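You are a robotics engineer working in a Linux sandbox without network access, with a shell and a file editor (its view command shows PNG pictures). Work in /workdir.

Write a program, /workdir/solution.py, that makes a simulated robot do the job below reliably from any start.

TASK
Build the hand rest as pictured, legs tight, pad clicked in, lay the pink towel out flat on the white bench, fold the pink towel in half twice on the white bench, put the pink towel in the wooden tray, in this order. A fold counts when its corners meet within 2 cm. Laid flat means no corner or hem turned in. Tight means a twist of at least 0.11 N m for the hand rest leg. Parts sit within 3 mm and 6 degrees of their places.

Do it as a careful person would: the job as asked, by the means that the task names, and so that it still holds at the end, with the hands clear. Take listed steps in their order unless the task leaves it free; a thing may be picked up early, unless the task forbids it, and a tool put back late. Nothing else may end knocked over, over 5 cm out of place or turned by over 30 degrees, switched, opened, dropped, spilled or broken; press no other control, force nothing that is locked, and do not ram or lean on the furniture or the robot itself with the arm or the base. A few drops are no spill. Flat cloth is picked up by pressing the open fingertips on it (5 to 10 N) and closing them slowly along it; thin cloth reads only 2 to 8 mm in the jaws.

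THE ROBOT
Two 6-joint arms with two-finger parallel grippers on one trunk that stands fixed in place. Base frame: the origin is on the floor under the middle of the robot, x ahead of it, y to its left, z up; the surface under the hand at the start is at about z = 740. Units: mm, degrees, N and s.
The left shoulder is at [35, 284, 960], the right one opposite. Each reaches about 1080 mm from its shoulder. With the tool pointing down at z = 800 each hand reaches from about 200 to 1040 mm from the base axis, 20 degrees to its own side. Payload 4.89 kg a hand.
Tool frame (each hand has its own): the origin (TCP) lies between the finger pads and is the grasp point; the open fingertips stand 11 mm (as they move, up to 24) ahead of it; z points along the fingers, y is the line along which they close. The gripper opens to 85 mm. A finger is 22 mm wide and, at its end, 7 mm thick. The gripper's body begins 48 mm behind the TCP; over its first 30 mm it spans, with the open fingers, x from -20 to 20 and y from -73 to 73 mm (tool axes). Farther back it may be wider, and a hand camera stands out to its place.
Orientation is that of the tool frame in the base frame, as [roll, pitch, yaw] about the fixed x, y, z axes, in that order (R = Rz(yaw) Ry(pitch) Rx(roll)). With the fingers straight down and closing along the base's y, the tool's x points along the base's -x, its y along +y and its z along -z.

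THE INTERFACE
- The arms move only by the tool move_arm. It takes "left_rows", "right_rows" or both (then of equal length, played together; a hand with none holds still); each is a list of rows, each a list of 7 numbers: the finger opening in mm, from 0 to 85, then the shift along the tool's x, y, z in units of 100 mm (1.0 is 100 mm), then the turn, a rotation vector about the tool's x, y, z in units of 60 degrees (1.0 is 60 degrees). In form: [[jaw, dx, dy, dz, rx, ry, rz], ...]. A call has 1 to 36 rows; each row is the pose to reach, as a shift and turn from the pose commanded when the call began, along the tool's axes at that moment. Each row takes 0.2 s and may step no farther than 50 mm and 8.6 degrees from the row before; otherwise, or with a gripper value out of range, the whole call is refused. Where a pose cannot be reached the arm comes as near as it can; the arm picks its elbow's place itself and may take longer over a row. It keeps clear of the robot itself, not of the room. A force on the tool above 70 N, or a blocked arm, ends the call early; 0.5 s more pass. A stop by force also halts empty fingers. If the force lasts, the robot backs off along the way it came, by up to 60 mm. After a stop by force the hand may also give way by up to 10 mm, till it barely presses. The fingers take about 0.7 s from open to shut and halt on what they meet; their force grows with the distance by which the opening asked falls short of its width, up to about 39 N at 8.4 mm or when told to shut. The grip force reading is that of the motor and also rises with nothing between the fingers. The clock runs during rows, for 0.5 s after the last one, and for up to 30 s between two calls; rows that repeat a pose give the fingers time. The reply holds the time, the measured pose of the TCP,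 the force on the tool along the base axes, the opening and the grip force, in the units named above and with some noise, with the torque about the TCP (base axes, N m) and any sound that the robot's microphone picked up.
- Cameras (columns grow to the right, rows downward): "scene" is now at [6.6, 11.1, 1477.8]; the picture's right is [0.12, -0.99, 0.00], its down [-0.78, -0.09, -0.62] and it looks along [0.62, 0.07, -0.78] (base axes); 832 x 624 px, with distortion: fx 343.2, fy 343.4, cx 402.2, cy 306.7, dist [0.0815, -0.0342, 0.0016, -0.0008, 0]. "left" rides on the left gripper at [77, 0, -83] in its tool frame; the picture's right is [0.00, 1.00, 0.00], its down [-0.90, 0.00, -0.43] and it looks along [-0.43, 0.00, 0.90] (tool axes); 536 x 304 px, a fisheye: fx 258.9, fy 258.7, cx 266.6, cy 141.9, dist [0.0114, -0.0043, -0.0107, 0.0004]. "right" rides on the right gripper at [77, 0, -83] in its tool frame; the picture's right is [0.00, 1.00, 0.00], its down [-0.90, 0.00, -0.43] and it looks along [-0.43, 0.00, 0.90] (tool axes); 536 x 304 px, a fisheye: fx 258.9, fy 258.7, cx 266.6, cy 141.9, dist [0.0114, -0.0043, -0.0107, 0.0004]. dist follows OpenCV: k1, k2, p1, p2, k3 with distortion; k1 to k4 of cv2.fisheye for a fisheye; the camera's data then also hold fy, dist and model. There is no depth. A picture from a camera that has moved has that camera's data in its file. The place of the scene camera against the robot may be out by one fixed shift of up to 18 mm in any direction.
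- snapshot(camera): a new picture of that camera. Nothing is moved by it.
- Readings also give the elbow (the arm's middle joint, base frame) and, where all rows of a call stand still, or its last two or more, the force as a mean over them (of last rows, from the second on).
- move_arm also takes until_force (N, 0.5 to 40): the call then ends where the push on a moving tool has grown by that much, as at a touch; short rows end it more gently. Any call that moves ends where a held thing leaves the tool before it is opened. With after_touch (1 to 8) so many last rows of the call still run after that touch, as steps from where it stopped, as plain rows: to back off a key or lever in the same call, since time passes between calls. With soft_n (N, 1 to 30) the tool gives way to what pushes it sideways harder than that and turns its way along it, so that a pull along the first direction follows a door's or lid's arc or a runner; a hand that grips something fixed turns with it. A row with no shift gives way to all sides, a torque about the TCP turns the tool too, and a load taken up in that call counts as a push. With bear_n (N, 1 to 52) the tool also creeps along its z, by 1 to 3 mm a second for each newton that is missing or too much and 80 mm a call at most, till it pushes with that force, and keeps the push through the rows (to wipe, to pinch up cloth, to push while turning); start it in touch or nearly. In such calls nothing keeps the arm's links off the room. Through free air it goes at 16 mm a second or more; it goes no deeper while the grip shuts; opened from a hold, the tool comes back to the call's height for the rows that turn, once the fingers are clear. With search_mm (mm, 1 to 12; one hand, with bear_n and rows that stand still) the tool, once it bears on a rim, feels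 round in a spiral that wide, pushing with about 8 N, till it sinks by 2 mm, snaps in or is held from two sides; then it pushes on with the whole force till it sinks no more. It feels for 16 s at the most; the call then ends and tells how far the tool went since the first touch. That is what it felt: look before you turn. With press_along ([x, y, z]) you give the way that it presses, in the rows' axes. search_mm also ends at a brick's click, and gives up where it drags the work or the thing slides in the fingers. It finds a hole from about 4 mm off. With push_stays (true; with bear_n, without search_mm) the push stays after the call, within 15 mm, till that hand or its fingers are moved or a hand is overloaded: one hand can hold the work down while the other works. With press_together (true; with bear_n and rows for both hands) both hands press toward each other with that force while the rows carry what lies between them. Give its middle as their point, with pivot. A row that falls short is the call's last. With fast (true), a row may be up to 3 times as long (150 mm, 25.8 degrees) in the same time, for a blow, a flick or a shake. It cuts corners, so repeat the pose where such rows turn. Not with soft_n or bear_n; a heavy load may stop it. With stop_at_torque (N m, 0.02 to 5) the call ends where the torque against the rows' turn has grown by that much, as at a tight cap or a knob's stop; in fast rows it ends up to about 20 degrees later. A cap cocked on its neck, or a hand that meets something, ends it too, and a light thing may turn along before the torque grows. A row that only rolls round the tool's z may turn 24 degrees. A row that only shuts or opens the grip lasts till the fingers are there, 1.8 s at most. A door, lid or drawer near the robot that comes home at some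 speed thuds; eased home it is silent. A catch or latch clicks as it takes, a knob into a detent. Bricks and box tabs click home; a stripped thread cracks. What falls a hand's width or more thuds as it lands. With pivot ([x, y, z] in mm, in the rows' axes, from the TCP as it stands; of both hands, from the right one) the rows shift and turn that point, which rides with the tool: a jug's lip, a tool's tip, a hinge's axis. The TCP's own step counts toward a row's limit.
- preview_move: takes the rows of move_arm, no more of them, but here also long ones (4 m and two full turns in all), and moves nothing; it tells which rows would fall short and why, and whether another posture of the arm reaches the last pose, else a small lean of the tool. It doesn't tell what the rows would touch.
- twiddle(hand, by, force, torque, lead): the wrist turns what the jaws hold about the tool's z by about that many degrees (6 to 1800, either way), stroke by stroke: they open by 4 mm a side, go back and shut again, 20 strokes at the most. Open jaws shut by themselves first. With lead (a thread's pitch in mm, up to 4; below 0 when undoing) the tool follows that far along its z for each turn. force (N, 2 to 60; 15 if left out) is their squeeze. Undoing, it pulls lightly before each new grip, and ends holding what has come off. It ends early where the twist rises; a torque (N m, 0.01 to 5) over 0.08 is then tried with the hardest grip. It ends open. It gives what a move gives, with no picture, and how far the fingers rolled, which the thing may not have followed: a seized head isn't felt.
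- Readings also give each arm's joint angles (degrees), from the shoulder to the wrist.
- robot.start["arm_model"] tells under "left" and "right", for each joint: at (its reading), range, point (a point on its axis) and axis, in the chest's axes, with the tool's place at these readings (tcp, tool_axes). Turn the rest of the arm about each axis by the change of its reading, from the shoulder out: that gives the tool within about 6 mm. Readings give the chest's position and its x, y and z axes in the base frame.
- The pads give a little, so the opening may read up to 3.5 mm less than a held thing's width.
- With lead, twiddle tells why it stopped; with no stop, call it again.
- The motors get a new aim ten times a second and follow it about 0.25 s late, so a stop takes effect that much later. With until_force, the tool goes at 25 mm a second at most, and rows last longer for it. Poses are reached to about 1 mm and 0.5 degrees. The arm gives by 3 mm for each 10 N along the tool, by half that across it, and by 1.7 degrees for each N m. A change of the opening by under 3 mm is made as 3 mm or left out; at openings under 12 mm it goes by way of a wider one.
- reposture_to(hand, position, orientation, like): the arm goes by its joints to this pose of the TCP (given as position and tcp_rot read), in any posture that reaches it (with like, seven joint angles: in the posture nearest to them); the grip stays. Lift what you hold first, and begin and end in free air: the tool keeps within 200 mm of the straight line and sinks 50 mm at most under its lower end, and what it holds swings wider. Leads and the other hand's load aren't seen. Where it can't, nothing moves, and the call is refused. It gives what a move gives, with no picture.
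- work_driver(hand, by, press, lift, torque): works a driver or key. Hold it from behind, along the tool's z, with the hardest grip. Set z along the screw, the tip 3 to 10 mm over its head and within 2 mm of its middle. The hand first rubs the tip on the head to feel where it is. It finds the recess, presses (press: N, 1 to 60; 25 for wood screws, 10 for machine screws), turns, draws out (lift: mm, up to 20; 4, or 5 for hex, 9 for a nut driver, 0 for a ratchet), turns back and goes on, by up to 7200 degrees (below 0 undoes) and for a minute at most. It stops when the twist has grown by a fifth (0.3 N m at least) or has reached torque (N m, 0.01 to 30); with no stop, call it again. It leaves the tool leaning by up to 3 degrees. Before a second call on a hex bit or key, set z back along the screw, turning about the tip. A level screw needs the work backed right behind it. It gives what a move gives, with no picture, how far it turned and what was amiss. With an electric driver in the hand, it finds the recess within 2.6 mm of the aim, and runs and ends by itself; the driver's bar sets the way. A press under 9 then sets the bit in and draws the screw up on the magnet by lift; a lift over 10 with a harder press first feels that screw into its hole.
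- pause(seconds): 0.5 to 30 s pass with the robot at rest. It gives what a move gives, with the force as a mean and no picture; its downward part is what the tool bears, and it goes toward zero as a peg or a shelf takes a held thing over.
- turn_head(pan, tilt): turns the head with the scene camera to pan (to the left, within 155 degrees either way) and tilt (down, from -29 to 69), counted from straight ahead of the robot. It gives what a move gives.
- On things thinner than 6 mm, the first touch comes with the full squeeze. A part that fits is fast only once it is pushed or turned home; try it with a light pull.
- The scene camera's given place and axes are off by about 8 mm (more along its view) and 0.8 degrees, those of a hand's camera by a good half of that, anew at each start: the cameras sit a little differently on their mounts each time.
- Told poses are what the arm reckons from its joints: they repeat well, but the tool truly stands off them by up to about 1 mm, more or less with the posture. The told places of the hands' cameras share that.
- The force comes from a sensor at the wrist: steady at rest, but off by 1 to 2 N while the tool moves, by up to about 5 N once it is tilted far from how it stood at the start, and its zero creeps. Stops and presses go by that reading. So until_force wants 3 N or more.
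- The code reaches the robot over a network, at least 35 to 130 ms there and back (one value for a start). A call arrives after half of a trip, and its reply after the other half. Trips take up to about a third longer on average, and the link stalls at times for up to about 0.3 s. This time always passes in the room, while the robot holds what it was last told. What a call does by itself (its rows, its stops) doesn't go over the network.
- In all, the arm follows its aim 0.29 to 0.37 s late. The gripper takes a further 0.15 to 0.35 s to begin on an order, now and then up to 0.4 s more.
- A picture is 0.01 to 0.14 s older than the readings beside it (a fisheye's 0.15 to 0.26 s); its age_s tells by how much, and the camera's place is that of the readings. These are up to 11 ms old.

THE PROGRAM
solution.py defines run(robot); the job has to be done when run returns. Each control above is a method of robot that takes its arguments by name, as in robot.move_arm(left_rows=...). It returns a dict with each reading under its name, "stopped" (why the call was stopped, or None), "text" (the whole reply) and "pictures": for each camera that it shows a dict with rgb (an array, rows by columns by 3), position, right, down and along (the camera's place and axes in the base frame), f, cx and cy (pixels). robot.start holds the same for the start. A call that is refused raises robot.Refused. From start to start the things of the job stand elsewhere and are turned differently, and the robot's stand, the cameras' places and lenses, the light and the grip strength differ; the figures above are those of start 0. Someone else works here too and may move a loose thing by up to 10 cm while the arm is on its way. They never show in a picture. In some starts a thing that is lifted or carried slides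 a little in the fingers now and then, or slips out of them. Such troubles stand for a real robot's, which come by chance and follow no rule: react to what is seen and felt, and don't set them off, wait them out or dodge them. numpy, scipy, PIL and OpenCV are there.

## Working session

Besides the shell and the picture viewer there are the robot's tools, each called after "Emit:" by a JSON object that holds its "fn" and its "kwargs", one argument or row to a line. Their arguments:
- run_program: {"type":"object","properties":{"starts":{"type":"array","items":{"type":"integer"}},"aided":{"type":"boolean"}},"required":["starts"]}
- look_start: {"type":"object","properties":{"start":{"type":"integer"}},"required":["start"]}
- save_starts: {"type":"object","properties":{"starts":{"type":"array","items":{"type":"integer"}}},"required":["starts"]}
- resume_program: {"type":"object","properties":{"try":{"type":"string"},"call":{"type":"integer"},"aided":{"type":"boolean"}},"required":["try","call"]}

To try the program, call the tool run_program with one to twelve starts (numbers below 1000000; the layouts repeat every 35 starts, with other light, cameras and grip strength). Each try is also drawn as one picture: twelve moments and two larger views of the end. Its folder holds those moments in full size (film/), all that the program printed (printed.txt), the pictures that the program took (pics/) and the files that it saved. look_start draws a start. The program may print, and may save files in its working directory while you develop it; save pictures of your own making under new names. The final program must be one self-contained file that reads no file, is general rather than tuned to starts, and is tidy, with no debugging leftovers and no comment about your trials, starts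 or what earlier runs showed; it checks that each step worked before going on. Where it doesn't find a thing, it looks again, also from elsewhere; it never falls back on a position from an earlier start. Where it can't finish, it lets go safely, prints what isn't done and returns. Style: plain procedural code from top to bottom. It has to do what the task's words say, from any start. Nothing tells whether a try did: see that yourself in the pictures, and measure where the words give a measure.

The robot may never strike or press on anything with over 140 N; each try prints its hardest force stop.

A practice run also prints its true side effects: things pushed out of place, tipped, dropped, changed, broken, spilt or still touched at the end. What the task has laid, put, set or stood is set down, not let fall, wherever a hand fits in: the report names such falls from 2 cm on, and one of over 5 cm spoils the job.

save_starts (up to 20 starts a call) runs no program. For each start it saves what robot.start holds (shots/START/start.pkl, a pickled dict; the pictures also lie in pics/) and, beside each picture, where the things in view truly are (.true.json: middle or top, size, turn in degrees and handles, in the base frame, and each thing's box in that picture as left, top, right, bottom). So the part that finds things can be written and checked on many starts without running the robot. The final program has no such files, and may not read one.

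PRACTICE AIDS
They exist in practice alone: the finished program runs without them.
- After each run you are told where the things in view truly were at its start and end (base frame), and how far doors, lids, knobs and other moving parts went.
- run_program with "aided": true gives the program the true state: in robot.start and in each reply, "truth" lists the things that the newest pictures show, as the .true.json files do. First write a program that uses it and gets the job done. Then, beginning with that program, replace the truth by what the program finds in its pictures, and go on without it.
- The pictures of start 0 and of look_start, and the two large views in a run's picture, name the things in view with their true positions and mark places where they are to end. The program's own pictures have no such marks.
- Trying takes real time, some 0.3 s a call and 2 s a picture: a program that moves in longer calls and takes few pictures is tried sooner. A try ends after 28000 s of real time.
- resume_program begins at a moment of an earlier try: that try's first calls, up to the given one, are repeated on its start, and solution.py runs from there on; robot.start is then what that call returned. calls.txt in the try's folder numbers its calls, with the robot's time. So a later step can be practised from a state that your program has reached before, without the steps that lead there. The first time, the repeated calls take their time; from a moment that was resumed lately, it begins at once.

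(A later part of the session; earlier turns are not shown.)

```bash
cd /workdir; cat src/a_motion.py src/b_vision.py
```

```text
import math

import cv2
import numpy as np
from scipy.optimize import least_squares
from scipy.spatial.transform import Rotation

STEPS = ('build the hand rest', 'lay the towel flat', 'fold the towel twice', 'put the towel in the tray')
HANDS = ('left', 'right')
BENCH_Z = 740.0
BOARD_Z = 746.0
TRAY_Z = 746.0
BOARD = (340, 270)
BASE = (190, 66)
DECK = (210, 58)
PAD = (197, 50)
LEG = (24, 24)
TRAY = (270, 200)
TOWEL = (381, 279)
DOUBLED = (384, 144)
QUARTERED = (193, 140)
STUD_OFFSET = 65
LEG_TORQUE = 0.18
RIGHT_SHOULDER = (35, -284)
CAMERA_IN_TOOL = np.array([77.0, 0.0, -83.0])
MOUNT_SPREAD = np.array([2.5, 2.5, 4, 0.25, 0.25, 0.25, 0.1, 0.1, 0.2])
HAND_BALLS = np.array([[0, 22, 10, 12], [0, -22, 10, 12], [0, 45, -50, 27], [0, -45, -50, 27],
                       [77, 0, -83, 23], [0, 0, -100, 45], [0, 0, -200, 55]])
FINGERS_DOWN = np.diag([-1.0, 1.0, -1.0])

state = {}


def first_found(attempts, trouble):
    """The result of the first attempt that gives one. Attempts are made only as they are needed."""
    for result in attempts:
        if result is not None:
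            return result
    raise RuntimeError(trouble)


# ---------------------------------------------------------------- geometry

def unit(v):
    return np.asarray(v, float) / np.linalg.norm(v)


def way(degrees):
    return np.array([math.cos(math.radians(degrees)), math.sin(math.radians(degrees))])


def bearing(v):
    return math.degrees(math.atan2(v[1], v[0]))


def wrap(degrees, period=360):
    return (degrees + period / 2) % period - period / 2


def distance(a, b):
    return math.hypot(a[0] - b[0], a[1] - b[1])


def beside(place, along, across=0.0):
    """A point counted from a place [x, y, yaw], along it and to its left."""
    return place[:2] + along * way(place[2]) + across * way(place[2] + 90)


def pose(xy, z, yaw=0.0, pitch=0.0, roll=0.0):
    """A pose of the TCP. At zero angles the fingers point down and the camera looks ahead.

    Pitch leans the fingers the way the camera looks, roll leans them to its left.
    """
    return np.array([xy[0], xy[1], z, yaw, pitch, roll], float)


def tool_axes(p):
    return Rotation.from_euler('ZYX', [p[3], -p[4], p[5]], degrees=True).as_matrix() @ FINGERS_DOWN


def shifted(p, by):
    return p + np.r_[by, np.zeros(6 - len(by))]


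def tips_at(p, opening=0):
    """The pose that brings the middle of the fingertips, not the TCP, to p."""
    lead = math.sqrt(57 ** 2 - (opening / 2 - 5.5) ** 2) - 32.6
    return shifted(p, -lead * tool_axes(p)[:, 2])


# ---------------------------------------------------------------- motion

def reading(hand, name):
    return np.array(state['reply'][f'{hand}_{name}'], float)


def measured(hand):
    axes = Rotation.from_euler('xyz', reading(hand, 'tcp_rot'), degrees=True).as_matrix()
    yaw, nod, roll = Rotation.from_matrix(axes @ FINGERS_DOWN).as_euler('ZYX', degrees=True)
    return np.r_[reading(hand, 'position'), yaw, -nod, roll]


def aim(hand):
    return state['aim'][hand].copy()


def take_reply(reply, goals):
    """Keeps track of the commanded poses, which rows count from. A loaded arm lags behind its own."""
    state['reply'] = reply
    for hand, goal in goals.items():
        now, force = measured(hand), reading(hand, 'wrist_force')
        if np.linalg.norm(force) > 4:
            along = tool_axes(now)[:, 2]
            now = shifted(now, -0.15 * (force + along * (force @ along)))
        miss = now - goal
        miss[3] = wrap(miss[3])
        arrived = np.linalg.norm(miss[:3]) < 1.5 and np.linalg.norm(miss[3:]) < 1
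        state['aim'][hand] = goal + miss * (0.25 if arrived else 1)
    return reply


def row(start, goal, opening):
    back = tool_axes(start).T
    turn = Rotation.from_matrix(back @ tool_axes(goal)).as_rotvec(degrees=True)
    return np.r_[opening, back @ (goal - start)[:3] / 100, turn / 60].tolist()


def can_reach(goals):
    rows = {f'{hand}_rows': [row(aim(hand), p, 40) for p in np.linspace(aim(hand), goal, 5)[1:]]
            for hand, goal in goals.items()}
    return 'fall short' not in state['robot'].preview_move(**rows)['text']


def play(tracks, **options):
    """Runs {hand: [(pose, opening), ...]} row by row; it ends early if a call is stopped."""
    for first in range(0, len(next(iter(tracks.values()))), 36):
        rows, goals = {}, {}
        for hand, track in tracks.items():
            start, part = aim(hand), track[first:first + 36]
            if np.linalg.norm(part[0][0][:3] - start[:3]) > 49 or np.linalg.norm(part[0][0][3:] - start[3:]) > 8.5:
                return state['reply']
            rows[f'{hand}_rows'] = [row(start, p, opening) for p, opening in part]
            goals[hand], state['opening'][hand] = part[-1]
        if take_reply(state['robot'].move_arm(**rows, **options), goals)['stopped']:
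            break
    return state['reply']


def move(paths, opening=None, step=40, hold=0, **options):
    """Takes the hands together through {hand: [pose, ...]}; tells whether they got to the end."""
    tracks = {hand: [] for hand in paths}
    last = {hand: aim(hand) for hand in paths}
    for goals in zip(*paths.values()):
        legs = {hand: goal - last[hand] for hand, goal in zip(paths, goals)}
        count = 1 + int(max(max(np.linalg.norm(leg[:3]) / step, np.linalg.norm(leg[3:]) / 7) for leg in legs.values()))
        for hand, leg in legs.items():
            jaw = state['opening'][hand] if opening is None else opening
            tracks[hand] += [(last[hand] + leg * (i + 1) / count, jaw) for i in range(count)]
            last[hand] = last[hand] + leg
    reply = play({hand: track + track[-1:] * hold for hand, track in tracks.items()}, **options)
    return not reply['stopped'] and all(np.linalg.norm((aim(hand) - last[hand])[:3]) < 6 for hand in paths)


def fingers(hands, openings, **options):
    return play({hand: [(aim(hand), opening) for opening in openings] for hand in hands}, **options)


def travel(goals, opening=None, clear=905, hold=0):
    """Goes to {hand: pose} by way of a height that clears everything on the work surface."""
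    paths = {}
    for hand, goal in goals.items():
        up, over = aim(hand), goal.copy()
        up[2], over[2] = max(up[2], clear), max(over[2], clear)
        paths[hand] = [up, over, goal]
    return move(paths, opening, hold=hold)


def withdraw(goals):
    """Takes empty hands out of the way. An arm that cannot rise where it is first draws in a little."""
    for _ in range(3):
        if not goals or travel(goals, 85):
            return
        for hand, goal in goals.items():
            move({hand: [0.85 * aim(hand) + 0.15 * goal]}, step=15)
    raise RuntimeError('an arm cannot get clear')


def park(*hands):
    withdraw({hand: pose((340, 470 if hand == 'left' else -600), 1080) for hand in hands})


def begin(robot):
    state.update(robot=robot, reply=robot.pause(seconds=0.5), cast={}, done=0)
    state['aim'] = {hand: measured(hand) for hand in HANDS}
    state['opening'] = {hand: 85 for hand in HANDS}
    state['mount'] = {camera: np.zeros(len(MOUNT_SPREAD)) for camera in (*HANDS, 'scene')}


# ---------------------------------------------------------------- pictures

def develop(camera, raw):
    """A picture with its colours scaled so that the bench is white, and the fingers blanked out.

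    A close picture that shows too little of the bench keeps the colour cast of the one before.
    """
    rgb = raw['rgb'].astype(np.float32)
    pixels = rgb[::4, ::4].reshape(-1, 3)
    white = np.median(pixels[np.argsort(pixels.min(1))[-len(pixels) // 4:]], axis=0)
    if raw['position'][2] > 1100 or abs(white / white[1] - state['cast'][camera]).max() < 0.05:
        state['cast'][camera] = white / white[1]
    rgb /= white[1] * state['cast'][camera]
    if camera in HANDS:
        v, u = np.mgrid[:rgb.shape[0], :rgb.shape[1]]
        aside, below = abs(u - raw['cx']) - 0.78 * state['opening'][camera], v - raw['cy']
        rgb[(aside > 0) & (below > 22 + 0.5 * np.maximum(aside - 54, 0)) | (below > 130)] = np.nan
    return dict(raw, camera=camera, rgb=rgb, position=np.array(raw['position'], float),
                axes=np.array([raw['right'], raw['down'], raw['along']], float))


def photo(camera):
    return develop(camera, state['robot'].snapshot(camera=camera)['pictures'][camera])


def glance(pan):
    state['robot'].turn_head(pan=pan, tilt=55)
    return photo('scene')


def look(hand, at, height, yaw=0.0, slant=0.0):
    """A picture of a place on the bench from that height, clear of the fingers."""
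    eye = pose(at[:2] - way(yaw) * height * math.tan(math.radians(slant)), BOARD_Z + height, yaw, slant - 14.5)
    travel({hand: shifted(eye, -tool_axes(eye) @ CAMERA_IN_TOOL)}, 85 if state['opening'][hand] else 0, hold=2)
    return photo(hand)


def project(picture, points, mount=None):
    mount = state['mount'][picture['camera']] if mount is None else mount
    twist, sag = Rotation.from_rotvec([mount[3:6], [*mount[6:8], 0]], degrees=True).as_matrix()
    q = ((points - picture['position']) @ (sag @ picture['axes'].T) - mount[:3]) @ twist
    k = picture['dist']
    off_axis = np.hypot(q[..., 0], q[..., 1]) + 1e-9
    angle = np.arctan2(off_axis, q[..., 2])
    if picture['model'] == 'fisheye':
        scale = angle * np.polyval([k[3], k[2], k[1], k[0], 1], np.minimum(angle, 1.3) ** 2) / off_axis
        x, y = q[..., 0] * scale, q[..., 1] * scale
    else:
        r = np.tan(np.minimum(angle, 1.03))
        x, y = q[..., 0] * r / off_axis, q[..., 1] * r / off_axis
        scale = np.polyval([k[4], k[1], k[0], 1], r ** 2) + 2 * (k[2] * y + k[3] * x)
        x, y = x * scale + k[3] * r ** 2, y * scale + k[2] * r ** 2
    return np.stack([picture['f'] * x + picture['cx'], picture['fy'] * y + picture['cy']], -1)


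def colours_at(picture, pixels):
    return cv2.remap(picture['rgb'], pixels.astype(np.float32), None, cv2.INTER_LINEAR, borderValue=(np.nan,) * 3)


def grid(middle, half, cell):
    x, y = (np.arange(m - h, m + h, cell) for m, h in zip(middle, half))
    return np.stack(np.meshgrid(x, y, indexing='ij'), -1)


def top_view(picture, places, z):
    """The colours that a picture shows at a grid of places at height z; NaN where it shows nothing."""
    return colours_at(picture, project(picture, np.dstack([places, np.full(places.shape[:2], z)])))


def seen_as(test, pictures, places, z):
    return np.any([test(top_view(picture, places, z)) for picture in pictures], 0)


def tints(rgb):
    return np.log((rgb[..., 0] + 0.03) / (rgb[..., 1] + 0.03)), np.log((rgb[..., 2] + 0.03) / (rgb[..., 1] + 0.03))


def is_pink(rgb):
    red, blue = tints(rgb)
    return (red > 0.15) & (blue > 0.15 * red) & (blue < 0.8 * red) & (rgb[..., 0] > 0.15)


def is_purple(rgb):
    red, blue = tints(rgb)
    return (blue > 0.08) & (blue > 0.8 * red) & (red > -0.03) & (rgb[..., 2] - rgb[..., 1] > 0.05)


def is_yellow(rgb):
    red, blue = tints(rgb)
    return (red - blue > 0.25) & (blue < -0.1) & (rgb[..., 0] > 0.15)


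def is_pad(rgb):
    red, blue = tints(cv2.GaussianBlur(rgb, (3, 3), 0))
    return (red > 0.028) & (red < 0.15) & (red - blue > 0.02) & (blue > -0.14) & (rgb[..., 1] > 0.4)


def darkness(rgb):
    return -rgb[..., 1]


def yellowness(rgb):
    return rgb[..., 0] - rgb[..., 2]


def blush(rgb):
    return 5 * (rgb[..., 0] - 0.7 * rgb[..., 1] - 0.3 * rgb[..., 2]) + 0.4 * np.minimum(rgb[..., 1], 0.6)


# ---------------------------------------------------------------- rigid things

def block(size, low, high, rounding=0.0):
    """Points on the rims of an upright block with rounded corners."""
    rim = [np.sign(way(a)) * (np.array(size) / 2 - rounding) + rounding * way(a) for a in np.arange(7.5, 360, 15)]
    return np.unique([[*point, z] for point in rim for z in (low, high)], axis=0)


def placed(points, place):
    """Points of a thing in the base frame. A place is [x, y, yaw], or [x, y, yaw, pitch, roll, rise]."""
    x, y, *turn, rise = np.r_[place, np.zeros(6 - len(place))]
    return Rotation.from_euler('ZYX', turn, degrees=True).apply(points - [0, 0, 760]) + [x, y, 760 + rise]


def outline(picture, shape, place, shade, reach):
    """Looks for a convex shape's outline within reach (pixels) of where it is expected.

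    Gives points of the shape, the pixels where its shade falls off, the outward directions there,
    and the share of the outline that was found.
    """
    corners = project(picture, placed(shape, place))
    hull = cv2.convexHull(corners.astype(np.float32), returnPoints=False).ravel()
    points = np.vstack([np.linspace(shape[i], shape[j], 1 + int(distance(corners[i], corners[j]) / 1.5), endpoint=False)
                        for i, j in zip(hull, np.roll(hull, -1))])
    pixels = project(picture, placed(points, place))
    tangent = np.roll(pixels, -1, 0) - np.roll(pixels, 1, 0)
    normals = tangent[:, ::-1] * [1, -1] / (np.linalg.norm(tangent, axis=1)[:, None] + 1e-9)
    steps = np.arange(-reach - 3, reach + 3.1, 0.25)
    profiles = shade(colours_at(picture, pixels[:, None] + steps[:, None] * normals[:, None]))
    seen = np.isfinite(profiles).all(1)
    fall = -np.gradient(cv2.GaussianBlur(np.nan_to_num(profiles) * seen[:, None], (0, 0), 4, sigmaY=1.2), 0.25, axis=1)
    best = 12 + np.argmax(fall[:, 12:-12], axis=1)
    good = seen & (fall[np.arange(len(best)), best] > 0.02) & (abs(steps[best]) < reach - 0.3)
    return points[good], (pixels + steps[best][:, None] * normals)[good], normals[good], good.mean()


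def misses(picture, found, place, mount=None):
    points, pixels, normals, _ = found
    return ((project(picture, placed(points, place), mount) - pixels) * normals).sum(1)


def fit(pictures, shape, place, shade, reaches=(8, 4, 2.5)):
    """Refines a thing's place by its outline; also gives the share of the outline that agrees."""
    guess = place = np.array(place, float)
    for reach in reaches:
        found = [outline(picture, shape, place, shade, reach) for picture in pictures]

        def errors(v):
            return np.concatenate([misses(p, f, v[:-1]) - v[-1] for p, f in zip(pictures, found)]
                                  + [(v[:-1] - guess) / [30, 30, 30, 5, 5, 2][:len(guess)], v[-1:]])

        result = least_squares(errors, np.r_[place, 0], loss='cauchy', f_scale=reach / 5)
        place = result.x[:-1]
    close = abs(result.fun[:-len(result.x)] + result.x[-1]) < 1.8
    return place, close.sum() / max(len(close), 1) * np.mean([f[3] for f in found])


def match_block(mask, places, size):
    """The place where a rectangle best covers the mask with none of it round about, and its score."""
    cell = places[1, 0, 0] - places[0, 0, 0]
    half = (math.hypot(*size) // (2 * cell) + 7) * cell
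    offsets = grid((0, 0), (half, half), cell)[1:, 1:]
    best = (-1, None)
    for yaw in range(-90, 90, 3):
        outside = outside_block(offsets, np.array([0, 0, yaw]), size)
        body, rim = outside < 0, (outside > 1) & (outside < 10)
        score = cv2.filter2D(mask.astype(np.float32), -1, body / body.sum() - 0.5 * rim / rim.sum(),
                             borderType=cv2.BORDER_CONSTANT)
        if score.max() > best[0]:
            best = (score.max(), np.r_[places.reshape(-1, 2)[score.argmax()], yaw])
    return best[::-1]


def outside_block(points, place, size):
    """How far points lie outside a rectangle (below 0: inside)."""
    offsets = np.asarray(points)[..., :2] - place[:2]
    return np.maximum(abs(offsets @ way(place[2])) - size[0] / 2, abs(offsets @ way(place[2] + 90)) - size[1] / 2)


def spot_board(pictures):
    places = grid((560, -150), (450, 600), 5)
    purple = cv2.medianBlur(seen_as(is_purple, pictures, places, BOARD_Z).astype(np.uint8), 3)
    place, score = match_block(cv2.morphologyEx(purple, cv2.MORPH_CLOSE, np.ones((25, 25))), places, BOARD)
    return place if score > 0.5 else None


def calibrate(pictures, board):
    """Works out how a camera really sits on its mount, and the board's place, from the board's outline."""
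    shape = block(BOARD, BENCH_Z + 1, BOARD_Z - 1, 12)
    apparent = [fit([picture], shape, board, darkness, (16, 8, 4))[0] for picture in pictures]
    values = np.r_[board, np.zeros(len(MOUNT_SPREAD))]
    for reach in (7, 4, 2.5):
        found = [outline(picture, shape, place, darkness, reach) for picture, place in zip(pictures, apparent)]

        def errors(v):
            edges = np.concatenate([misses(p, f, v[:3], v[3:]) - v[-1] for p, f in zip(pictures, found)])
            return np.r_[np.arctan(edges * 4 / reach), v[3:] / MOUNT_SPREAD]

        result = least_squares(errors, values)
        values = result.x
        state['mount'][pictures[0]['camera']] = values[3:]
        apparent = [values[:3]] * len(pictures)
    return values[:3], np.mean(abs(result.fun) < 0.8) * np.mean([f[3] for f in found])
```

```bash
cd /workdir; cat src/c_rest.py
```

```text
def survey():
    """Finds the work board and sets each hand's camera true on it."""
    park(*HANDS)
    rough = first_found((spot_board([glance(pan)]) for pan in (-15, -45, 20)), 'the work board is not in sight')
    sightings = (spot_board([look('right', rough, 460, yaw) for yaw in (0, side)]) for side in (-90, 90))
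    state['board'] = first_found(sightings, 'the work board is not in sight')
    views = {'right': [((0, 0), 450, -90), ((-130, 30), 240, 0), ((40, 90), 220, 90), ((0, 0), 450, 90)],
             'left': [((0, 0), 400, -90, 25), ((-130, 160), 280, 0), ((0, 110), 300, 90)]}
    for hand in ('right', 'left'):
        park(*(other for other in HANDS if other != hand))
        results = (calibrate([look(hand, state['board'][:2] + at, height + higher, *angles)
                              for at, height, *angles in views[hand]], state['board']) for higher in (0, 25))
        state['board'] = first_found((board for board, quality in results if quality > 0.42),
                                     f'the {hand} camera cannot make out the work board')
    park('left')


# ---------------------------------------------------------------- the hand rest

def overviews():
    """Pairs of pictures of the work board and what lies round it. What glares in one shows in the other."""
    for yaw, offsets in ((0, ((-70, 90), (60, -110))), (-90, ((-60, 110), (40, -110))), (90, ((60, 70), (-70, -150)))):
        yield [look('right', state['board'][:2] + offset, 440, yaw) for offset in offsets]


def close_looks(place, height, along=0):
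    """Two pictures of a long part from opposite sides, so that the camera's errors cancel."""
    return [look('right', beside(place, side * along), height, np.clip(place[2] + side * 90, -105, 140), 5)
            for side in (1, -1)]


def find_plate(name, size, low, high):
    """The place of the base or the deck."""
    places = grid(state['board'], (300, 250), 3)
    for pictures in overviews():
        mask = seen_as(is_yellow, pictures, places, high)
        place, score = match_block(mask, places, DECK)
        if size == BASE:
            place, score = match_block(mask & (outside_block(places, place, DECK) > 6), places, BASE)
        if score > 0.6:
            place, quality = fit(close_looks(place, high - BOARD_Z + 220), block(size, low, high), place, yellowness)
            if quality > 0.6:
                return place
    raise RuntimeError(f'the {name} is not in sight')


def find_pad():
    """The pad's place with its tilt, since it may hang over the edge of the board."""
    places = grid(state['board'], (330, 330), 3)
    for pictures in overviews():
        place, score = match_block(seen_as(is_pad, pictures, places, 772), places, PAD)
        if score > 0.5:
            close = close_looks(place, 280, 70)
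            place, quality = fit(close, block(PAD, 748, 776, 7), np.r_[place, 0, 0, 0], blush, (12, 6, 4, 2.5))
            if quality > 0.4:
                return place
    raise RuntimeError('the pad is not in sight')


def spot_legs(pictures):
    """Rough places of the legs: small patches that are brass from the foot to the top."""
    places, score, legs = grid(state['board'], (300, 250), 2), 0, []
    for picture in pictures:
        _, labels, stats, _ = cv2.connectedComponentsWithStats(is_yellow(picture['rgb']).astype(np.uint8))
        brass = dict(picture, rgb=(stats[:, cv2.CC_STAT_AREA] < 1500)[labels].astype(np.float32))
        levels = [cv2.blur(np.nan_to_num(top_view(brass, places, z)), (11, 11)) for z in (750, 778, 805)]
        score = np.maximum(score, np.mean(levels, 0))
    while score.max() > 0.7:
        legs.append(places.reshape(-1, 2)[score.argmax()])
        score[np.linalg.norm(places - legs[-1], axis=2) < 28] = 0
    return legs


def find_leg(base):
    """A grip on the loose leg nearest to the base: upright if it can be, with the fingers clear of the other leg."""
    angles = [(yaw, pitch) for pitch in (0, -20, -35) for yaw in (0, 40, -40, 90)]
    for pictures in overviews():
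        legs = [leg for leg in spot_legs(pictures) if outside_block(leg, base, BASE) > 0]
        for leg in sorted(legs, key=lambda leg: outside_block(leg, base, BASE)):
            for side in (90, 0):
                close = look('right', leg, 230, side, 20)
                place, quality = fit([close], block(LEG, 746, 806, 12), np.r_[leg, 0], yellowness)
                for yaw, pitch in angles if quality > 0.5 else ():
                    room = [outside_block(other, np.r_[leg, yaw], (22, 100)) for other in legs if other is not leg]
                    stages = (pose(leg - 45 * way(yaw), 845, yaw, pitch), pose(leg, 790, yaw, pitch))
                    if min(room, default=99) > 18 and all(can_reach({'right': stage}) for stage in stages):
                        return pose(place, 800, yaw, pitch)
    raise RuntimeError('no loose leg is in sight and in reach')


def holds(width):
    return abs(reading('right', 'width') - width) < 4


def let_go(width):
    fingers(['right'], [width + 6, width + 20, width + 20])
    move({'right': [shifted(aim('right'), [0, 0, 60])]}, step=20)


def part_unmoved(grip, size):
    """Whether a last look shows the part, and no bare board, where the part was found."""
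    picture, places = photo('right'), grid(grip, (110, 110), 2)
    inside = outside_block(places, grip[[0, 1, 3]], size) < -5
    rgb = np.vstack([top_view(picture, places, z) for z in (BOARD_Z + 4, grip[2] - 6)])
    seen = np.vstack([inside, inside]) & (rgb[..., 1] > 0.15)
    there = is_yellow(rgb) | is_pad(rgb) | (rgb[..., 1] > 1.03)
    return is_purple(rgb)[seen].sum() <= 0.07 * seen.sum() and there[seen].sum() >= 0.4 * seen.sum()


def grasp(grip, size):
    """Takes hold of a part from above; tells whether it is in the fingers."""
    travel({'right': shifted(grip, [*-45 * way(grip[3]), 55])}, 85, hold=2)
    if not part_unmoved(grip, size):
        return False
    move({'right': [shifted(grip, [0, 0, 45])]}, size[1] + 20, step=15)
    if move({'right': [grip]}, step=5, until_force=6):
        fingers(['right'], [size[1] + 12, size[1] + 4, 0])
        if holds(size[1]):
            return True
    let_go(size[1])
    return False


def touch_down(goal, width, hover):
    """Carries the part over the goal and lowers it till it touches; gives its height over the goal."""
    travel({'right': shifted(goal, [0, 0, hover])}, clear=goal[2] + hover)
    if holds(width):
        move({'right': [shifted(goal, [0, 0, -12])]}, step=3, until_force=4)
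    return measured('right')[2] - goal[2] if holds(width) else -math.inf


def feel_for_seat(goal, probe, width):
    """Lowers the part to its seat. A touch beside the seat first tells how far it has slid in the fingers."""
    slide = touch_down(probe, width, 42)
    if slide < -9:
        return False
    goal = shifted(goal, [0, 0, slide])
    if touch_down(goal, width, 14) > 2:
        fingers(['right'], [0] * 3, bear_n=9, search_mm=5)
        move({'right': [np.r_[measured('right')[:3], goal[3:]]]})
    return holds(width) and abs(measured('right')[2] - goal[2]) < 2.5


def seat(grip, goal, probe, size):
    """Takes a part to its seat and keeps hold of it there. A part that won't sit is put back."""
    width = size[1]
    if not grasp(grip, size):
        return False
    if feel_for_seat(goal, probe, width):
        return True
    if holds(width):
        move({'right': [shifted(aim('right'), [0, 0, 45])]}, step=5)
        touch_down(grip, width, 45)
    let_go(width)
    return False


def move_leg_out(grip):
    """Sets a leg that only a leaning hand can reach on a bare spot of the board, farther from the shoulder."""
    places = grid(grip, (110, 110), 4)
    purple = seen_as(is_purple, [look('right', grip, 300, yaw, 15) for yaw in (90, 0)], places, BOARD_Z)
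    room = 4 * cv2.distanceTransform(np.pad(cv2.medianBlur(purple.astype(np.uint8), 3), 1), cv2.DIST_L2, 3)[1:-1, 1:-1]
    merit = np.minimum(room, 36) + 0.1 * np.linalg.norm(places - RIGHT_SHOULDER, axis=2)
    if grasp(grip, LEG):
        touch_down(np.r_[places.reshape(-1, 2)[merit.argmax()], grip[2:]], LEG[1], 90)
        let_go(LEG[1])


def screw_on_leg(end):
    """Screws a loose leg tight on the stud at that end of the base; gives the stud's place."""
    base = find_plate('base', BASE, 747, 756.5)
    grip = find_leg(base)
    if grip[4]:
        move_leg_out(grip)
        return None
    stud, inward = beside(base, end * STUD_OFFSET), beside(base, end * (STUD_OFFSET - 22))
    if not seat(grip, pose(stud, 815, grip[3]), pose(inward, 811, grip[3]), LEG):
        return None
    for _ in range(3):
        reply = state['robot'].twiddle(hand='right', by=1800, lead=1.25, torque=LEG_TORQUE)
        if take_reply(reply, {'right': aim('right')})['stopped']:
            break
    joints = reading('right', 'joint angles')
    wrist = joints[0] - joints[6]
    state['aim']['right'][3] = wrist + wrap(measured('right')[3] - wrist)
    let_go(LEG[1])
    if 'rose to the torque' not in (reply['stopped'] or ''):
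        raise RuntimeError('a leg does not come tight')
    return stud


def lay_deck():
    """Sets the deck on the pegs of the legs; gives its place there."""
    base = find_plate('base', BASE, 747, 756.5)
    deck = find_plate('deck', DECK, 746, 762)
    on_pegs = pose(beside(base, 15), 848, base[2])
    if not seat(pose(deck, 768.5, deck[2]), pose(base, 839, base[2]), on_pegs, DECK):
        return None
    let_go(DECK[1])
    return base


def press_till_click():
    """Presses down, then once more while feeling round; tells whether it clicked."""
    pushes = ({'bear_n': 28}, {'bear_n': 32, 'search_mm': 4})
    return any('snap' in fingers(['right'], [0] * 8, **push)['text'] for push in pushes)


def click_pad():
    """Presses the pad into the deck's rim till it clicks; gives its place there."""
    deck = find_plate('deck', DECK, 817, 833)
    pad = find_pad()
    on_rim = pose(deck, 866, deck[2] + 12)
    if not seat(pose(pad, 779 + pad[5], pad[2], -pad[3]), pose(deck, 862, deck[2]), on_rim, PAD):
        return None
    clicked = press_till_click()
    let_go(PAD[1])
    if not clicked:
        move({'right': [pose(deck, 915, deck[2])]}, 0, hold=4)
        move({'right': [pose(deck, 875, deck[2])]}, step=4, until_force=5)
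        clicked = press_till_click()
        let_go(0)
    if not clicked:
        raise RuntimeError('the pad does not click in')
    return deck


def build_hand_rest():
    for end in (1, -1):
        first_found((screw_on_leg(end) for _ in range(6)), 'a leg does not go on its stud')
    first_found((lay_deck() for _ in range(4)), 'the deck does not go on the legs')
    state['rest'] = first_found((click_pad() for _ in range(4)), 'the pad does not go into the deck')
    park('right')
```

```bash
cd /workdir; cat src/d_cloth.py; cat dev/hook.py; cat dev/check.py
```

```text
# ---------------------------------------------------------------- seeing the towel

def lane(along=0.0, across=0.0):
    """A place on the free stretch of bench left of the work board, counted from the middle of its near end."""
    side = max(state['board'][1] + BOARD[1] / 2, state['rest'][1] + 40)
    return np.array([max(state['board'][0] - 180, 280) + along, side + 165 + across])


def floor_under(point):
    return TRAY_Z if outside_block(point, state['tray'], TRAY) < 0 else BENCH_Z


def trace_towel(pictures, z):
    """The rim of the towel's footprint as points 2 mm apart, anticlockwise. What stands higher is carved away."""
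    places = grid(np.mean([picture['position'][:2] for picture in pictures], 0), (450, 400), 1.25)
    views = [top_view(picture, places, z) for picture in pictures]
    pink, unseen = np.array([is_pink(view) for view in views]), np.isnan(views)[..., 0]
    mask = (pink.any(0) & (pink | unseen).all(0)).astype(np.uint8)
    mask = cv2.medianBlur(cv2.morphologyEx(mask, cv2.MORPH_CLOSE, np.ones((3, 3))), 5)
    rim = max(cv2.findContours(mask, cv2.RETR_EXTERNAL, cv2.CHAIN_APPROX_NONE)[0], key=cv2.contourArea, default=None)
    if rim is None or cv2.contourArea(rim) < 3000:
        return None
    rim = places[rim[:, 0, 1], rim[:, 0, 0]]
    rim = np.mean([np.roll(rim, shift, 0) for shift in (-1, 0, 1)], 0)
    along = np.r_[0, np.cumsum(np.linalg.norm(np.diff(rim, axis=0), axis=1))]
    return np.stack([np.interp(np.arange(0, along[-1], 2), along, column) for column in rim.T], 1)


def find_towel(near):
    """Looks at the towel from three sides, and again from elsewhere if it isn't there. The arm keeps off the wall."""
    for elsewhere in (lane(170, 300), lane(170), lane(170, -150), lane(250, 150)):
        yaw = 90 if near[1] < lane(0, 150)[1] else -90
        pictures = [look('left', near + side, 420, yaw) for side in ((-77, 110), (77, 0), (-77, -110))]
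        rim = trace_towel(pictures, floor_under(near) + 3)
        if rim is not None and distance(rim.mean(0), near) < 150:
            return rim
        near = elsewhere if rim is None else rim.mean(0)
    raise RuntimeError('the towel is not in sight')


def straight_run(rim):
    """How many points of the rim, from its first one on, lie nearly in a line."""
    for count in range(10, len(rim)):
        run = rim[4:count] - rim[4]
        if abs(run @ way(bearing(run[-1]) + 90)).max() > 2 + 0.05 * count:
            return count
    return len(rim)


def corners_of(rim):
    """The points of the rim that stick out, each with a mark for how much it looks like a corner of the towel."""
    back, ahead = rim - np.roll(rim, 14, 0), np.roll(rim, -14, 0) - rim
    turn = np.array([wrap(bearing(a) - bearing(b)) for a, b in zip(ahead, back)])
    corners = []
    for index in np.flatnonzero((turn > 40) & (turn == np.max([np.roll(turn, k) for k in range(-12, 13)], 0))):
        sides = [np.roll(rim, -index, 0), np.roll(rim, -index - 1, 0)[::-1]]
        runs = [straight_run(side) for side in sides]
        starts = [side[4:12].mean(0) for side in sides]
        ways = [unit(side[16:24].mean(0) - start) for side, start in zip(sides, starts)]
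        angle = np.clip(wrap(bearing(ways[1]) - bearing(ways[0]) - 90) + 90, 5, 175)
        apex = starts[0] + ways[0] * np.linalg.lstsq(np.c_[ways[0], -ways[1]], starts[1] - starts[0], rcond=None)[0][0]
        blunt = distance(apex, rim[index])
        square = math.exp(-((angle - 88) / 25) ** 2 - (blunt / 15) ** 2) * min(min(runs) / 50, 1) ** 2
        sharp = np.clip((turn[index] - 50) / 55, 0, 1)
        corners.append({'point': apex if blunt < 6 else rim[index], 'mark': max(square, 0.6 * sharp),
                        'inward': unit(unit(ahead[index]) - unit(back[index])),
                        'sides': [side[:run] for side, run in zip(sides, runs)]})
    return corners


def rectangle(rim):
    """The tightest rectangle round the rim: its place, its size, and how far the rim falls short of it."""
    middle, size, yaw = cv2.minAreaRect(rim.astype(np.float32))
    box = cv2.boxPoints((middle, size, yaw))
    border = np.vstack([np.linspace(a, b, 20) for a, b in zip(box, np.roll(box, 1, 0))])
    shortfall = np.linalg.norm(border[:, None] - rim, axis=2).min(1).max()
    return np.r_[middle, wrap(yaw + 90 * (size[0] < size[1]), 180)], np.sort(size)[::-1], shortfall


def lies_flat(rim):
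    _, size, shortfall = rectangle(rim)
    marks = [corner['mark'] for corner in corners_of(rim)]
    return abs(size - TOWEL).max() < 10 and shortfall < 13 and len(marks) == 4 and min(marks) > 0.7


def grip_choices(rim):
    """Pairs of places to pinch, the best first: the ends of a short hem, else two corners."""
    corners, choices = corners_of(rim), []
    for number, corner in enumerate(corners):
        for side, turn in zip(corner['sides'], (90, -90)):
            if len(side) > 110:
                other = min(corners, key=lambda other: distance(other['point'], side[-1]))
                whole = distance(other['point'], side[-1]) < 25 and len(side) < 152
                end = other['point'] if whole else side[:135][-1]
                along = unit(end - corner['point'])
                inward = 14 * way(bearing(along) + turn)
                margin = 16 if whole and other['mark'] > 0.7 else 30
                choices.append((1 + corner['mark'] + (other['mark'] if whole else -0.2),
                                [corner['point'] + 16 * along + inward, end - margin * along + inward]))
        for other in corners[:number]:
            choices.append((corner['mark'] + other['mark'] - (distance(corner['point'], other['point']) > 400),
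                            [c['point'] + 20 * c['inward'] for c in (corner, other)]))
    return [grips for _, grips in sorted(choices, key=lambda choice: -choice[0])]


# ---------------------------------------------------------------- handling the towel

def hand_balls(p):
    return p[:3] + HAND_BALLS[:, :3] @ tool_axes(p).T


def has_room(poses):
    """Whether hands in these poses keep off the hand rest, the tray's rim, what stands behind it, and each other."""
    radii, balls = HAND_BALLS[:, 3], [hand_balls(p) for p in poses.values()]
    obstacles = [(state['rest'], (DECK[0], BASE[1]), 859),
                 *((np.r_[state['board'][:2] + at, 0], (200, 400), 1005) for at in ((280, 665), (390, 570)))]
    gaps = [np.maximum(outside_block(centres, place, size), centres[:, 2] - top) - radii
            for centres in balls for place, size, top in obstacles]
    gaps += [np.maximum(abs(outside_block(centres, state['tray'], TRAY) + 3) - 3, centres[:, 2] - 768) - radii
             for centres in balls]
    if len(balls) == 2:
        gaps.append(np.linalg.norm(balls[0][:, None] - balls[1], axis=2) - radii[:, None] - radii)
        wrists = balls[0][-1] - balls[1][-1]
        gaps.append(np.linalg.norm(wrists) - 120 - 80 * abs(unit(wrists)[0]))
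    return min(np.min(gap) for gap in gaps) > 4


def pinch_poses(grips):
    """Ways to set one or two hands on these places, the best first: closing across the line between them."""
    if len(grips) == 1:
        return [{hand: tips_at(pose(grips[0], 748, yaw), 40)} for hand in HANDS for yaw in (0, 90, -90, 45, -45)]
    left, right = grips if -15 <= bearing(grips[0] - grips[1]) < 165 else grips[::-1]
    line = bearing(left - right)
    right_yaws = [(line, 1)] + [(max(line - 180, -100), -1)] * (line > 55)
    return [{'left': tips_at(pose(left, 748, min(line, 145), left_lean), 40),
             'right': tips_at(pose(right, 748, yaw, sign * right_lean), 40)}
            for left_lean, right_lean in ((0, 0), (-7, 7), (-14, 14), (-18, -18)) for yaw, sign in right_yaws]


def holding_cloth(hands):
    return [hand for hand in hands if reading(hand, 'width') > 2]


def towel_unmoved(hand, rim):
    """Whether a last look shows no bare bench where the towel was found."""
    picture = photo(hand)
    bare = (tints(picture['rgb'])[0] < 0.1) & (picture['rgb'][..., 1] > 0.6)
    pixels = project(picture, np.c_[rim, np.full(len(rim), BENCH_Z + 3)])
    inside = cv2.fillPoly(np.zeros(bare.shape, np.uint8), [np.int32(pixels)], 1)
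    return not cv2.erode(inside & bare, np.ones((19, 19)), borderValue=0).any()


def pinch(poses, rim, opening=40):
    """Presses the open fingertips on the cloth, closes them slowly and lifts; gives the hands that have cloth."""
    hover = {hand: shifted(p, [0, 0, 35]) for hand, p in poses.items()}
    if not travel(hover, opening, hold=2) or not all(towel_unmoved(hand, rim) for hand in poses):
        return []
    move({hand: [p] for hand, p in poses.items()}, step=5, until_force=5)
    fingers(poses, [opening] * 3 + list(range(opening - 10, 14, -10)) + [0], bear_n=6)
    move({hand: [shifted(aim(hand), [0, 0, 40])] for hand in poses}, step=15)
    return holding_cloth(poses)


def release(hands, opening=35):
    """Opens the fingers and draws them out of the cloth along their own length."""
    move({hand: [shifted(aim(hand), [0, 0, 4])] for hand in hands}, opening, hold=2)
    move({hand: [shifted(aim(hand), -50 * tool_axes(aim(hand))[:, 2])] for hand in hands}, step=15)


def carry(paths, step):
    """Takes cloth through {hand: [pose, ...]}. If it slips from one hand they go on, so that the other lays it down."""
    for goals in zip(*paths.values()):
        stage = {hand: [goal] for hand, goal in zip(paths, goals)}
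        if not move(stage, step=step) and 'left the tool' in (state['reply']['stopped'] or ''):
            move(stage, step=step)


def hold_up(hands):
    """Lifts the towel clear over the lane, square to it, and pulls it taut; gives the span between the hands."""
    starts = {hand: aim(hand) for hand in hands}
    middle = np.mean([p[:2] for p in starts.values()], 0)
    turn = 90 - bearing(starts['left'] - starts['right']) if len(hands) == 2 else -starts[hands[0]][3]
    top = 1160 if len(hands) == 2 else 1250
    carry({hand: [pose(middle + share * (lane(90) - middle)
                       + distance(p, middle) * way(bearing(p[:2] - middle) + share * turn), z, p[3] + share * turn, p[4])
                  for share, z in ((0, 930), (0.4, top), (1, top))] for hand, p in starts.items()}, 35)
    if len(holding_cloth(hands)) < 2:
        return 0
    move({hand: [np.r_[lane(90, across), aim(hand)[2:]]] for hand, across in zip(HANDS, (230, -230))},
         step=3, until_force=3)
    return distance(aim('left'), aim('right')) - 8


def drag_along(hands, span):
    """Lowers the hanging towel till its lower edge lies down, and draws the rest out along the lane."""
    hang = 345 if span else 420
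    lean = np.interp(span, (100, 170), (12, 0)) if span else 0
    stages = [(-10, 814 + hang), (-5, 774 + hang), (90, 714 + hang), (min(hang, 400), 812 if span else 785)]
    sides = {'left': 1, 'right': -1}
    carry({hand: [pose(lane(along, sides[hand] * span / 2), z, aim(hand)[3], -lean * sides[hand] * np.sign(aim(hand)[3]))
                  for along, z in stages] for hand in hands}, 28)


def drag_across(span):
    """The same for a hold that is wider than the lane: the hands line up along it and draw the towel across."""
    hang = np.interp(span, (340, 420), (290, 245))
    along = 35 + span / 2
    stages = [(150, 30, 1160, 60, 0), (200, 70, 1120, 30, 10), (along, hang - 115, 790 + hang, 0, 25),
              (along, hang - 125, 745 + hang, 0, 25), (along, hang - 200, 700 + hang, 0, 15), (along, -105, 785, 0, -20)]
    carry({hand: [tips_at(pose(lane(x, y) + side * span / 2 * way(line), z - 24, line, pitch * (1 - line / 90), roll))
                  for x, y, z, line, roll in stages] for hand, side, pitch in (('left', 1, 20), ('right', -1, 0))}, 28)


def spread_out(rim, tried):
    """Takes the towel by the best of its corners that have not been tried, and lays it down anew."""
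    singles = [[corner['point'] + 20 * corner['inward']]
               for corner in sorted(corners_of(rim), key=lambda corner: -corner['mark'])]
    singles += [[point + inward * unit(rim.mean(0) - point)] for inward in (20, 60) for point in rim[::25]]
    fresh = [grips for grips in grip_choices(rim) + singles
             if not any(len(old) == len(grips) and np.allclose(np.sort(old, 0), np.sort(grips, 0), atol=14) for old in tried)]
    grips, poses = first_found(((grips, poses) for grips in fresh + singles for poses in pinch_poses(grips)
                                if has_room(poses) and can_reach(poses)), 'the towel offers no hold')
    tried.append(grips)
    step_aside([hand for hand in HANDS if hand not in poses])
    hands = pinch(poses, rim)
    step_aside([hand for hand in poses if hand not in hands])
    if hands:
        span = hold_up(hands)
        held = holding_cloth(hands)
        step_aside([hand for hand in hands if hand not in held])
        if len(held) == 2 and span > 285:
            drag_across(span)
        elif held:
            drag_along(held, span * (len(held) - 1))
        release(hands)
    step_aside(['right'])


def step_aside(hands):
    left = 330 if len(hands) == 1 else 150
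    withdraw({hand: pose(lane(120, left if hand == 'left' else -420), 1060) for hand in hands})


def spot_tray(picture):
    """The tray's place, though the towel and the fingers may hide part of it."""
    places = grid(picture['position'], (330, 330), 4)
    view = top_view(picture, places, 766)
    place, score = match_block(is_yellow(view) + 0.4 * (is_pink(view) | np.isnan(view[..., 0])), places, TRAY)
    if score < 0.55:
        return None
    place, quality = fit([picture], block(TRAY, BENCH_Z, 768), place, yellowness)
    return place if quality > 0.4 else None


def find_tray():
    """Looks for the tray from where the left hand is, then from other places."""
    views = ((350, -90), (420, -45), (250, -90), (350, 0))
    pictures = (look('left', lane(150, view[0]), 450, view[1]) if view else photo('left') for view in (None, *views))
    return first_found(map(spot_tray, pictures), 'the tray is not in sight')

# ======== dev hooks
import time as _time, traceback as _tb, pickle as _pk, json as _json
_print = print
def print(*a):
    with open('log.txt', 'a') as f: _print(*a, file=f)
np.set_printoptions(precision=1, suppress=True, linewidth=250)
_T = {}; _depth = [0]; _n = [0]
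def _s(v):
    if isinstance(v, dict): return '<pic>' if 'rgb' in v else '<reply>' if 'stopped' in v else '{' + ','.join(f'{k}:{_s(x)}' for k, x in v.items()) + '}'
    if isinstance(v, np.ndarray): return str([round(float(x), 1) for x in v.ravel()]).replace(' ', '') if v.size <= 12 else f'<{v.shape}>'
    if isinstance(v, (list, tuple)): return '(' + ' '.join(_s(x) for x in v[:8]) + ')'
    if isinstance(v, float): return f'{v:.2f}'
    if callable(v): return v.__name__
    return str(v)
def _truth(r):
    for t in r.get('truth') or []:
        if 'centre' not in t: continue
        if t['name'] == 'pink towel':
            key = [t.get('own_corners'), t.get('top_z'), t.get('lies_open')]
            with open('towel.jsonl', 'a') as f: _print(_json.dumps([_n[0], t]), file=f)
            if _T.get(t['name']) != key: print('      TRUE towel', str([[int(x) for x in c] for c in key[0]]).replace(' ', ''), key[1:])
            _T[t['name']] = key; continue
        key = np.array(t['centre'] + [t.get('tilt', 0), 0 if 'leg' in t['name'] else t.get('yaw', 0) % 180])
        old = _T.setdefault(t['name'], [])
        if not any(abs(key - o).max() < 1.5 for o in old):
            if old or any(k in t['name'] for k in ('rest', 'pad', 'tray', 'board')): print('      TRUE', t['name'], t['centre'], t.get('yaw'), t.get('tilt'))
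            old.append(key)
class _Robot:
    def __init__(s, r): s.r = r; s.start = r.start; s.Refused = r.Refused; _truth(r.start)
    def __getattr__(s, name):
        def call(**k):
            r = getattr(s.r, name)(**k); _n[0] += 1; _truth(r)
            if name == 'preview_move': return r
            opts = {a: b for a, b in k.items() if 'rows' not in a}
            extra = [l[:150] for l in r['text'].split('\n') if any(w in l for w in ('heard', 'rolled', 'short', 'reach', 'other arm', 'slid', 'left the'))]
            if name == 'snapshot': print(f'      #{_n[0]} snap', k['camera'], *extra)
            elif opts or r['stopped'] or extra:
                hs = [h for h in HANDS if h + '_rows' in k or k.get('hand') == h]
                print(f'      #{_n[0]} t{r["t"]:.0f}', opts, *[f'{h[0]} {_s(np.array(r[h+"_position"]))} F{_s(np.array(r[h+"_wrist_force"]))} w{r[h+"_width"]}' for h in hs], (r['stopped'] or '')[:110], *[e for e in extra if not e.startswith('stopped')])
            return r
        return call
def _trace(name):
    f = globals()[name]
    def g(*a, **k):
        _depth[0] += 1
        try: out = f(*a, **k)
        finally: _depth[0] -= 1
        print(' ' * _depth[0] + name, _s(a), '->', _s(out)); return out
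    g.__wrapped__ = f; globals()[name] = g
for _name in 'calibrate match_block fit spot_legs grasp touch_down seat screw_on_leg lay_deck click_pad find_tray spot_tray pinch hold_up drag_across drag_along part_unmoved towel_unmoved can_reach lay_doubled fold_lengthwise fold_across put_in_tray rectangle'.split():
    if _name in globals(): _trace(_name)
import dis, builtins, sys, types
src = open('/workdir/solution.py').read(); g = {}; code = compile(src, 'solution.py', 'exec'); exec(code, g)
used = set()
def walk(c):
    for i in dis.get_instructions(c):
        if i.opname in ('LOAD_GLOBAL', 'LOAD_NAME'):
            used.add(i.argval)
            if i.opname == 'LOAD_GLOBAL' and i.argval not in g and not hasattr(builtins, i.argval): print('UNDEFINED', i.argval, 'in', c.co_name)
    for k in c.co_consts:
        if isinstance(k, types.CodeType): walk(k)
walk(code)
print('unused:', [n for n in g if n not in used and not n.startswith('_') and n != 'run'], '| lines', src.count('\n'))
```

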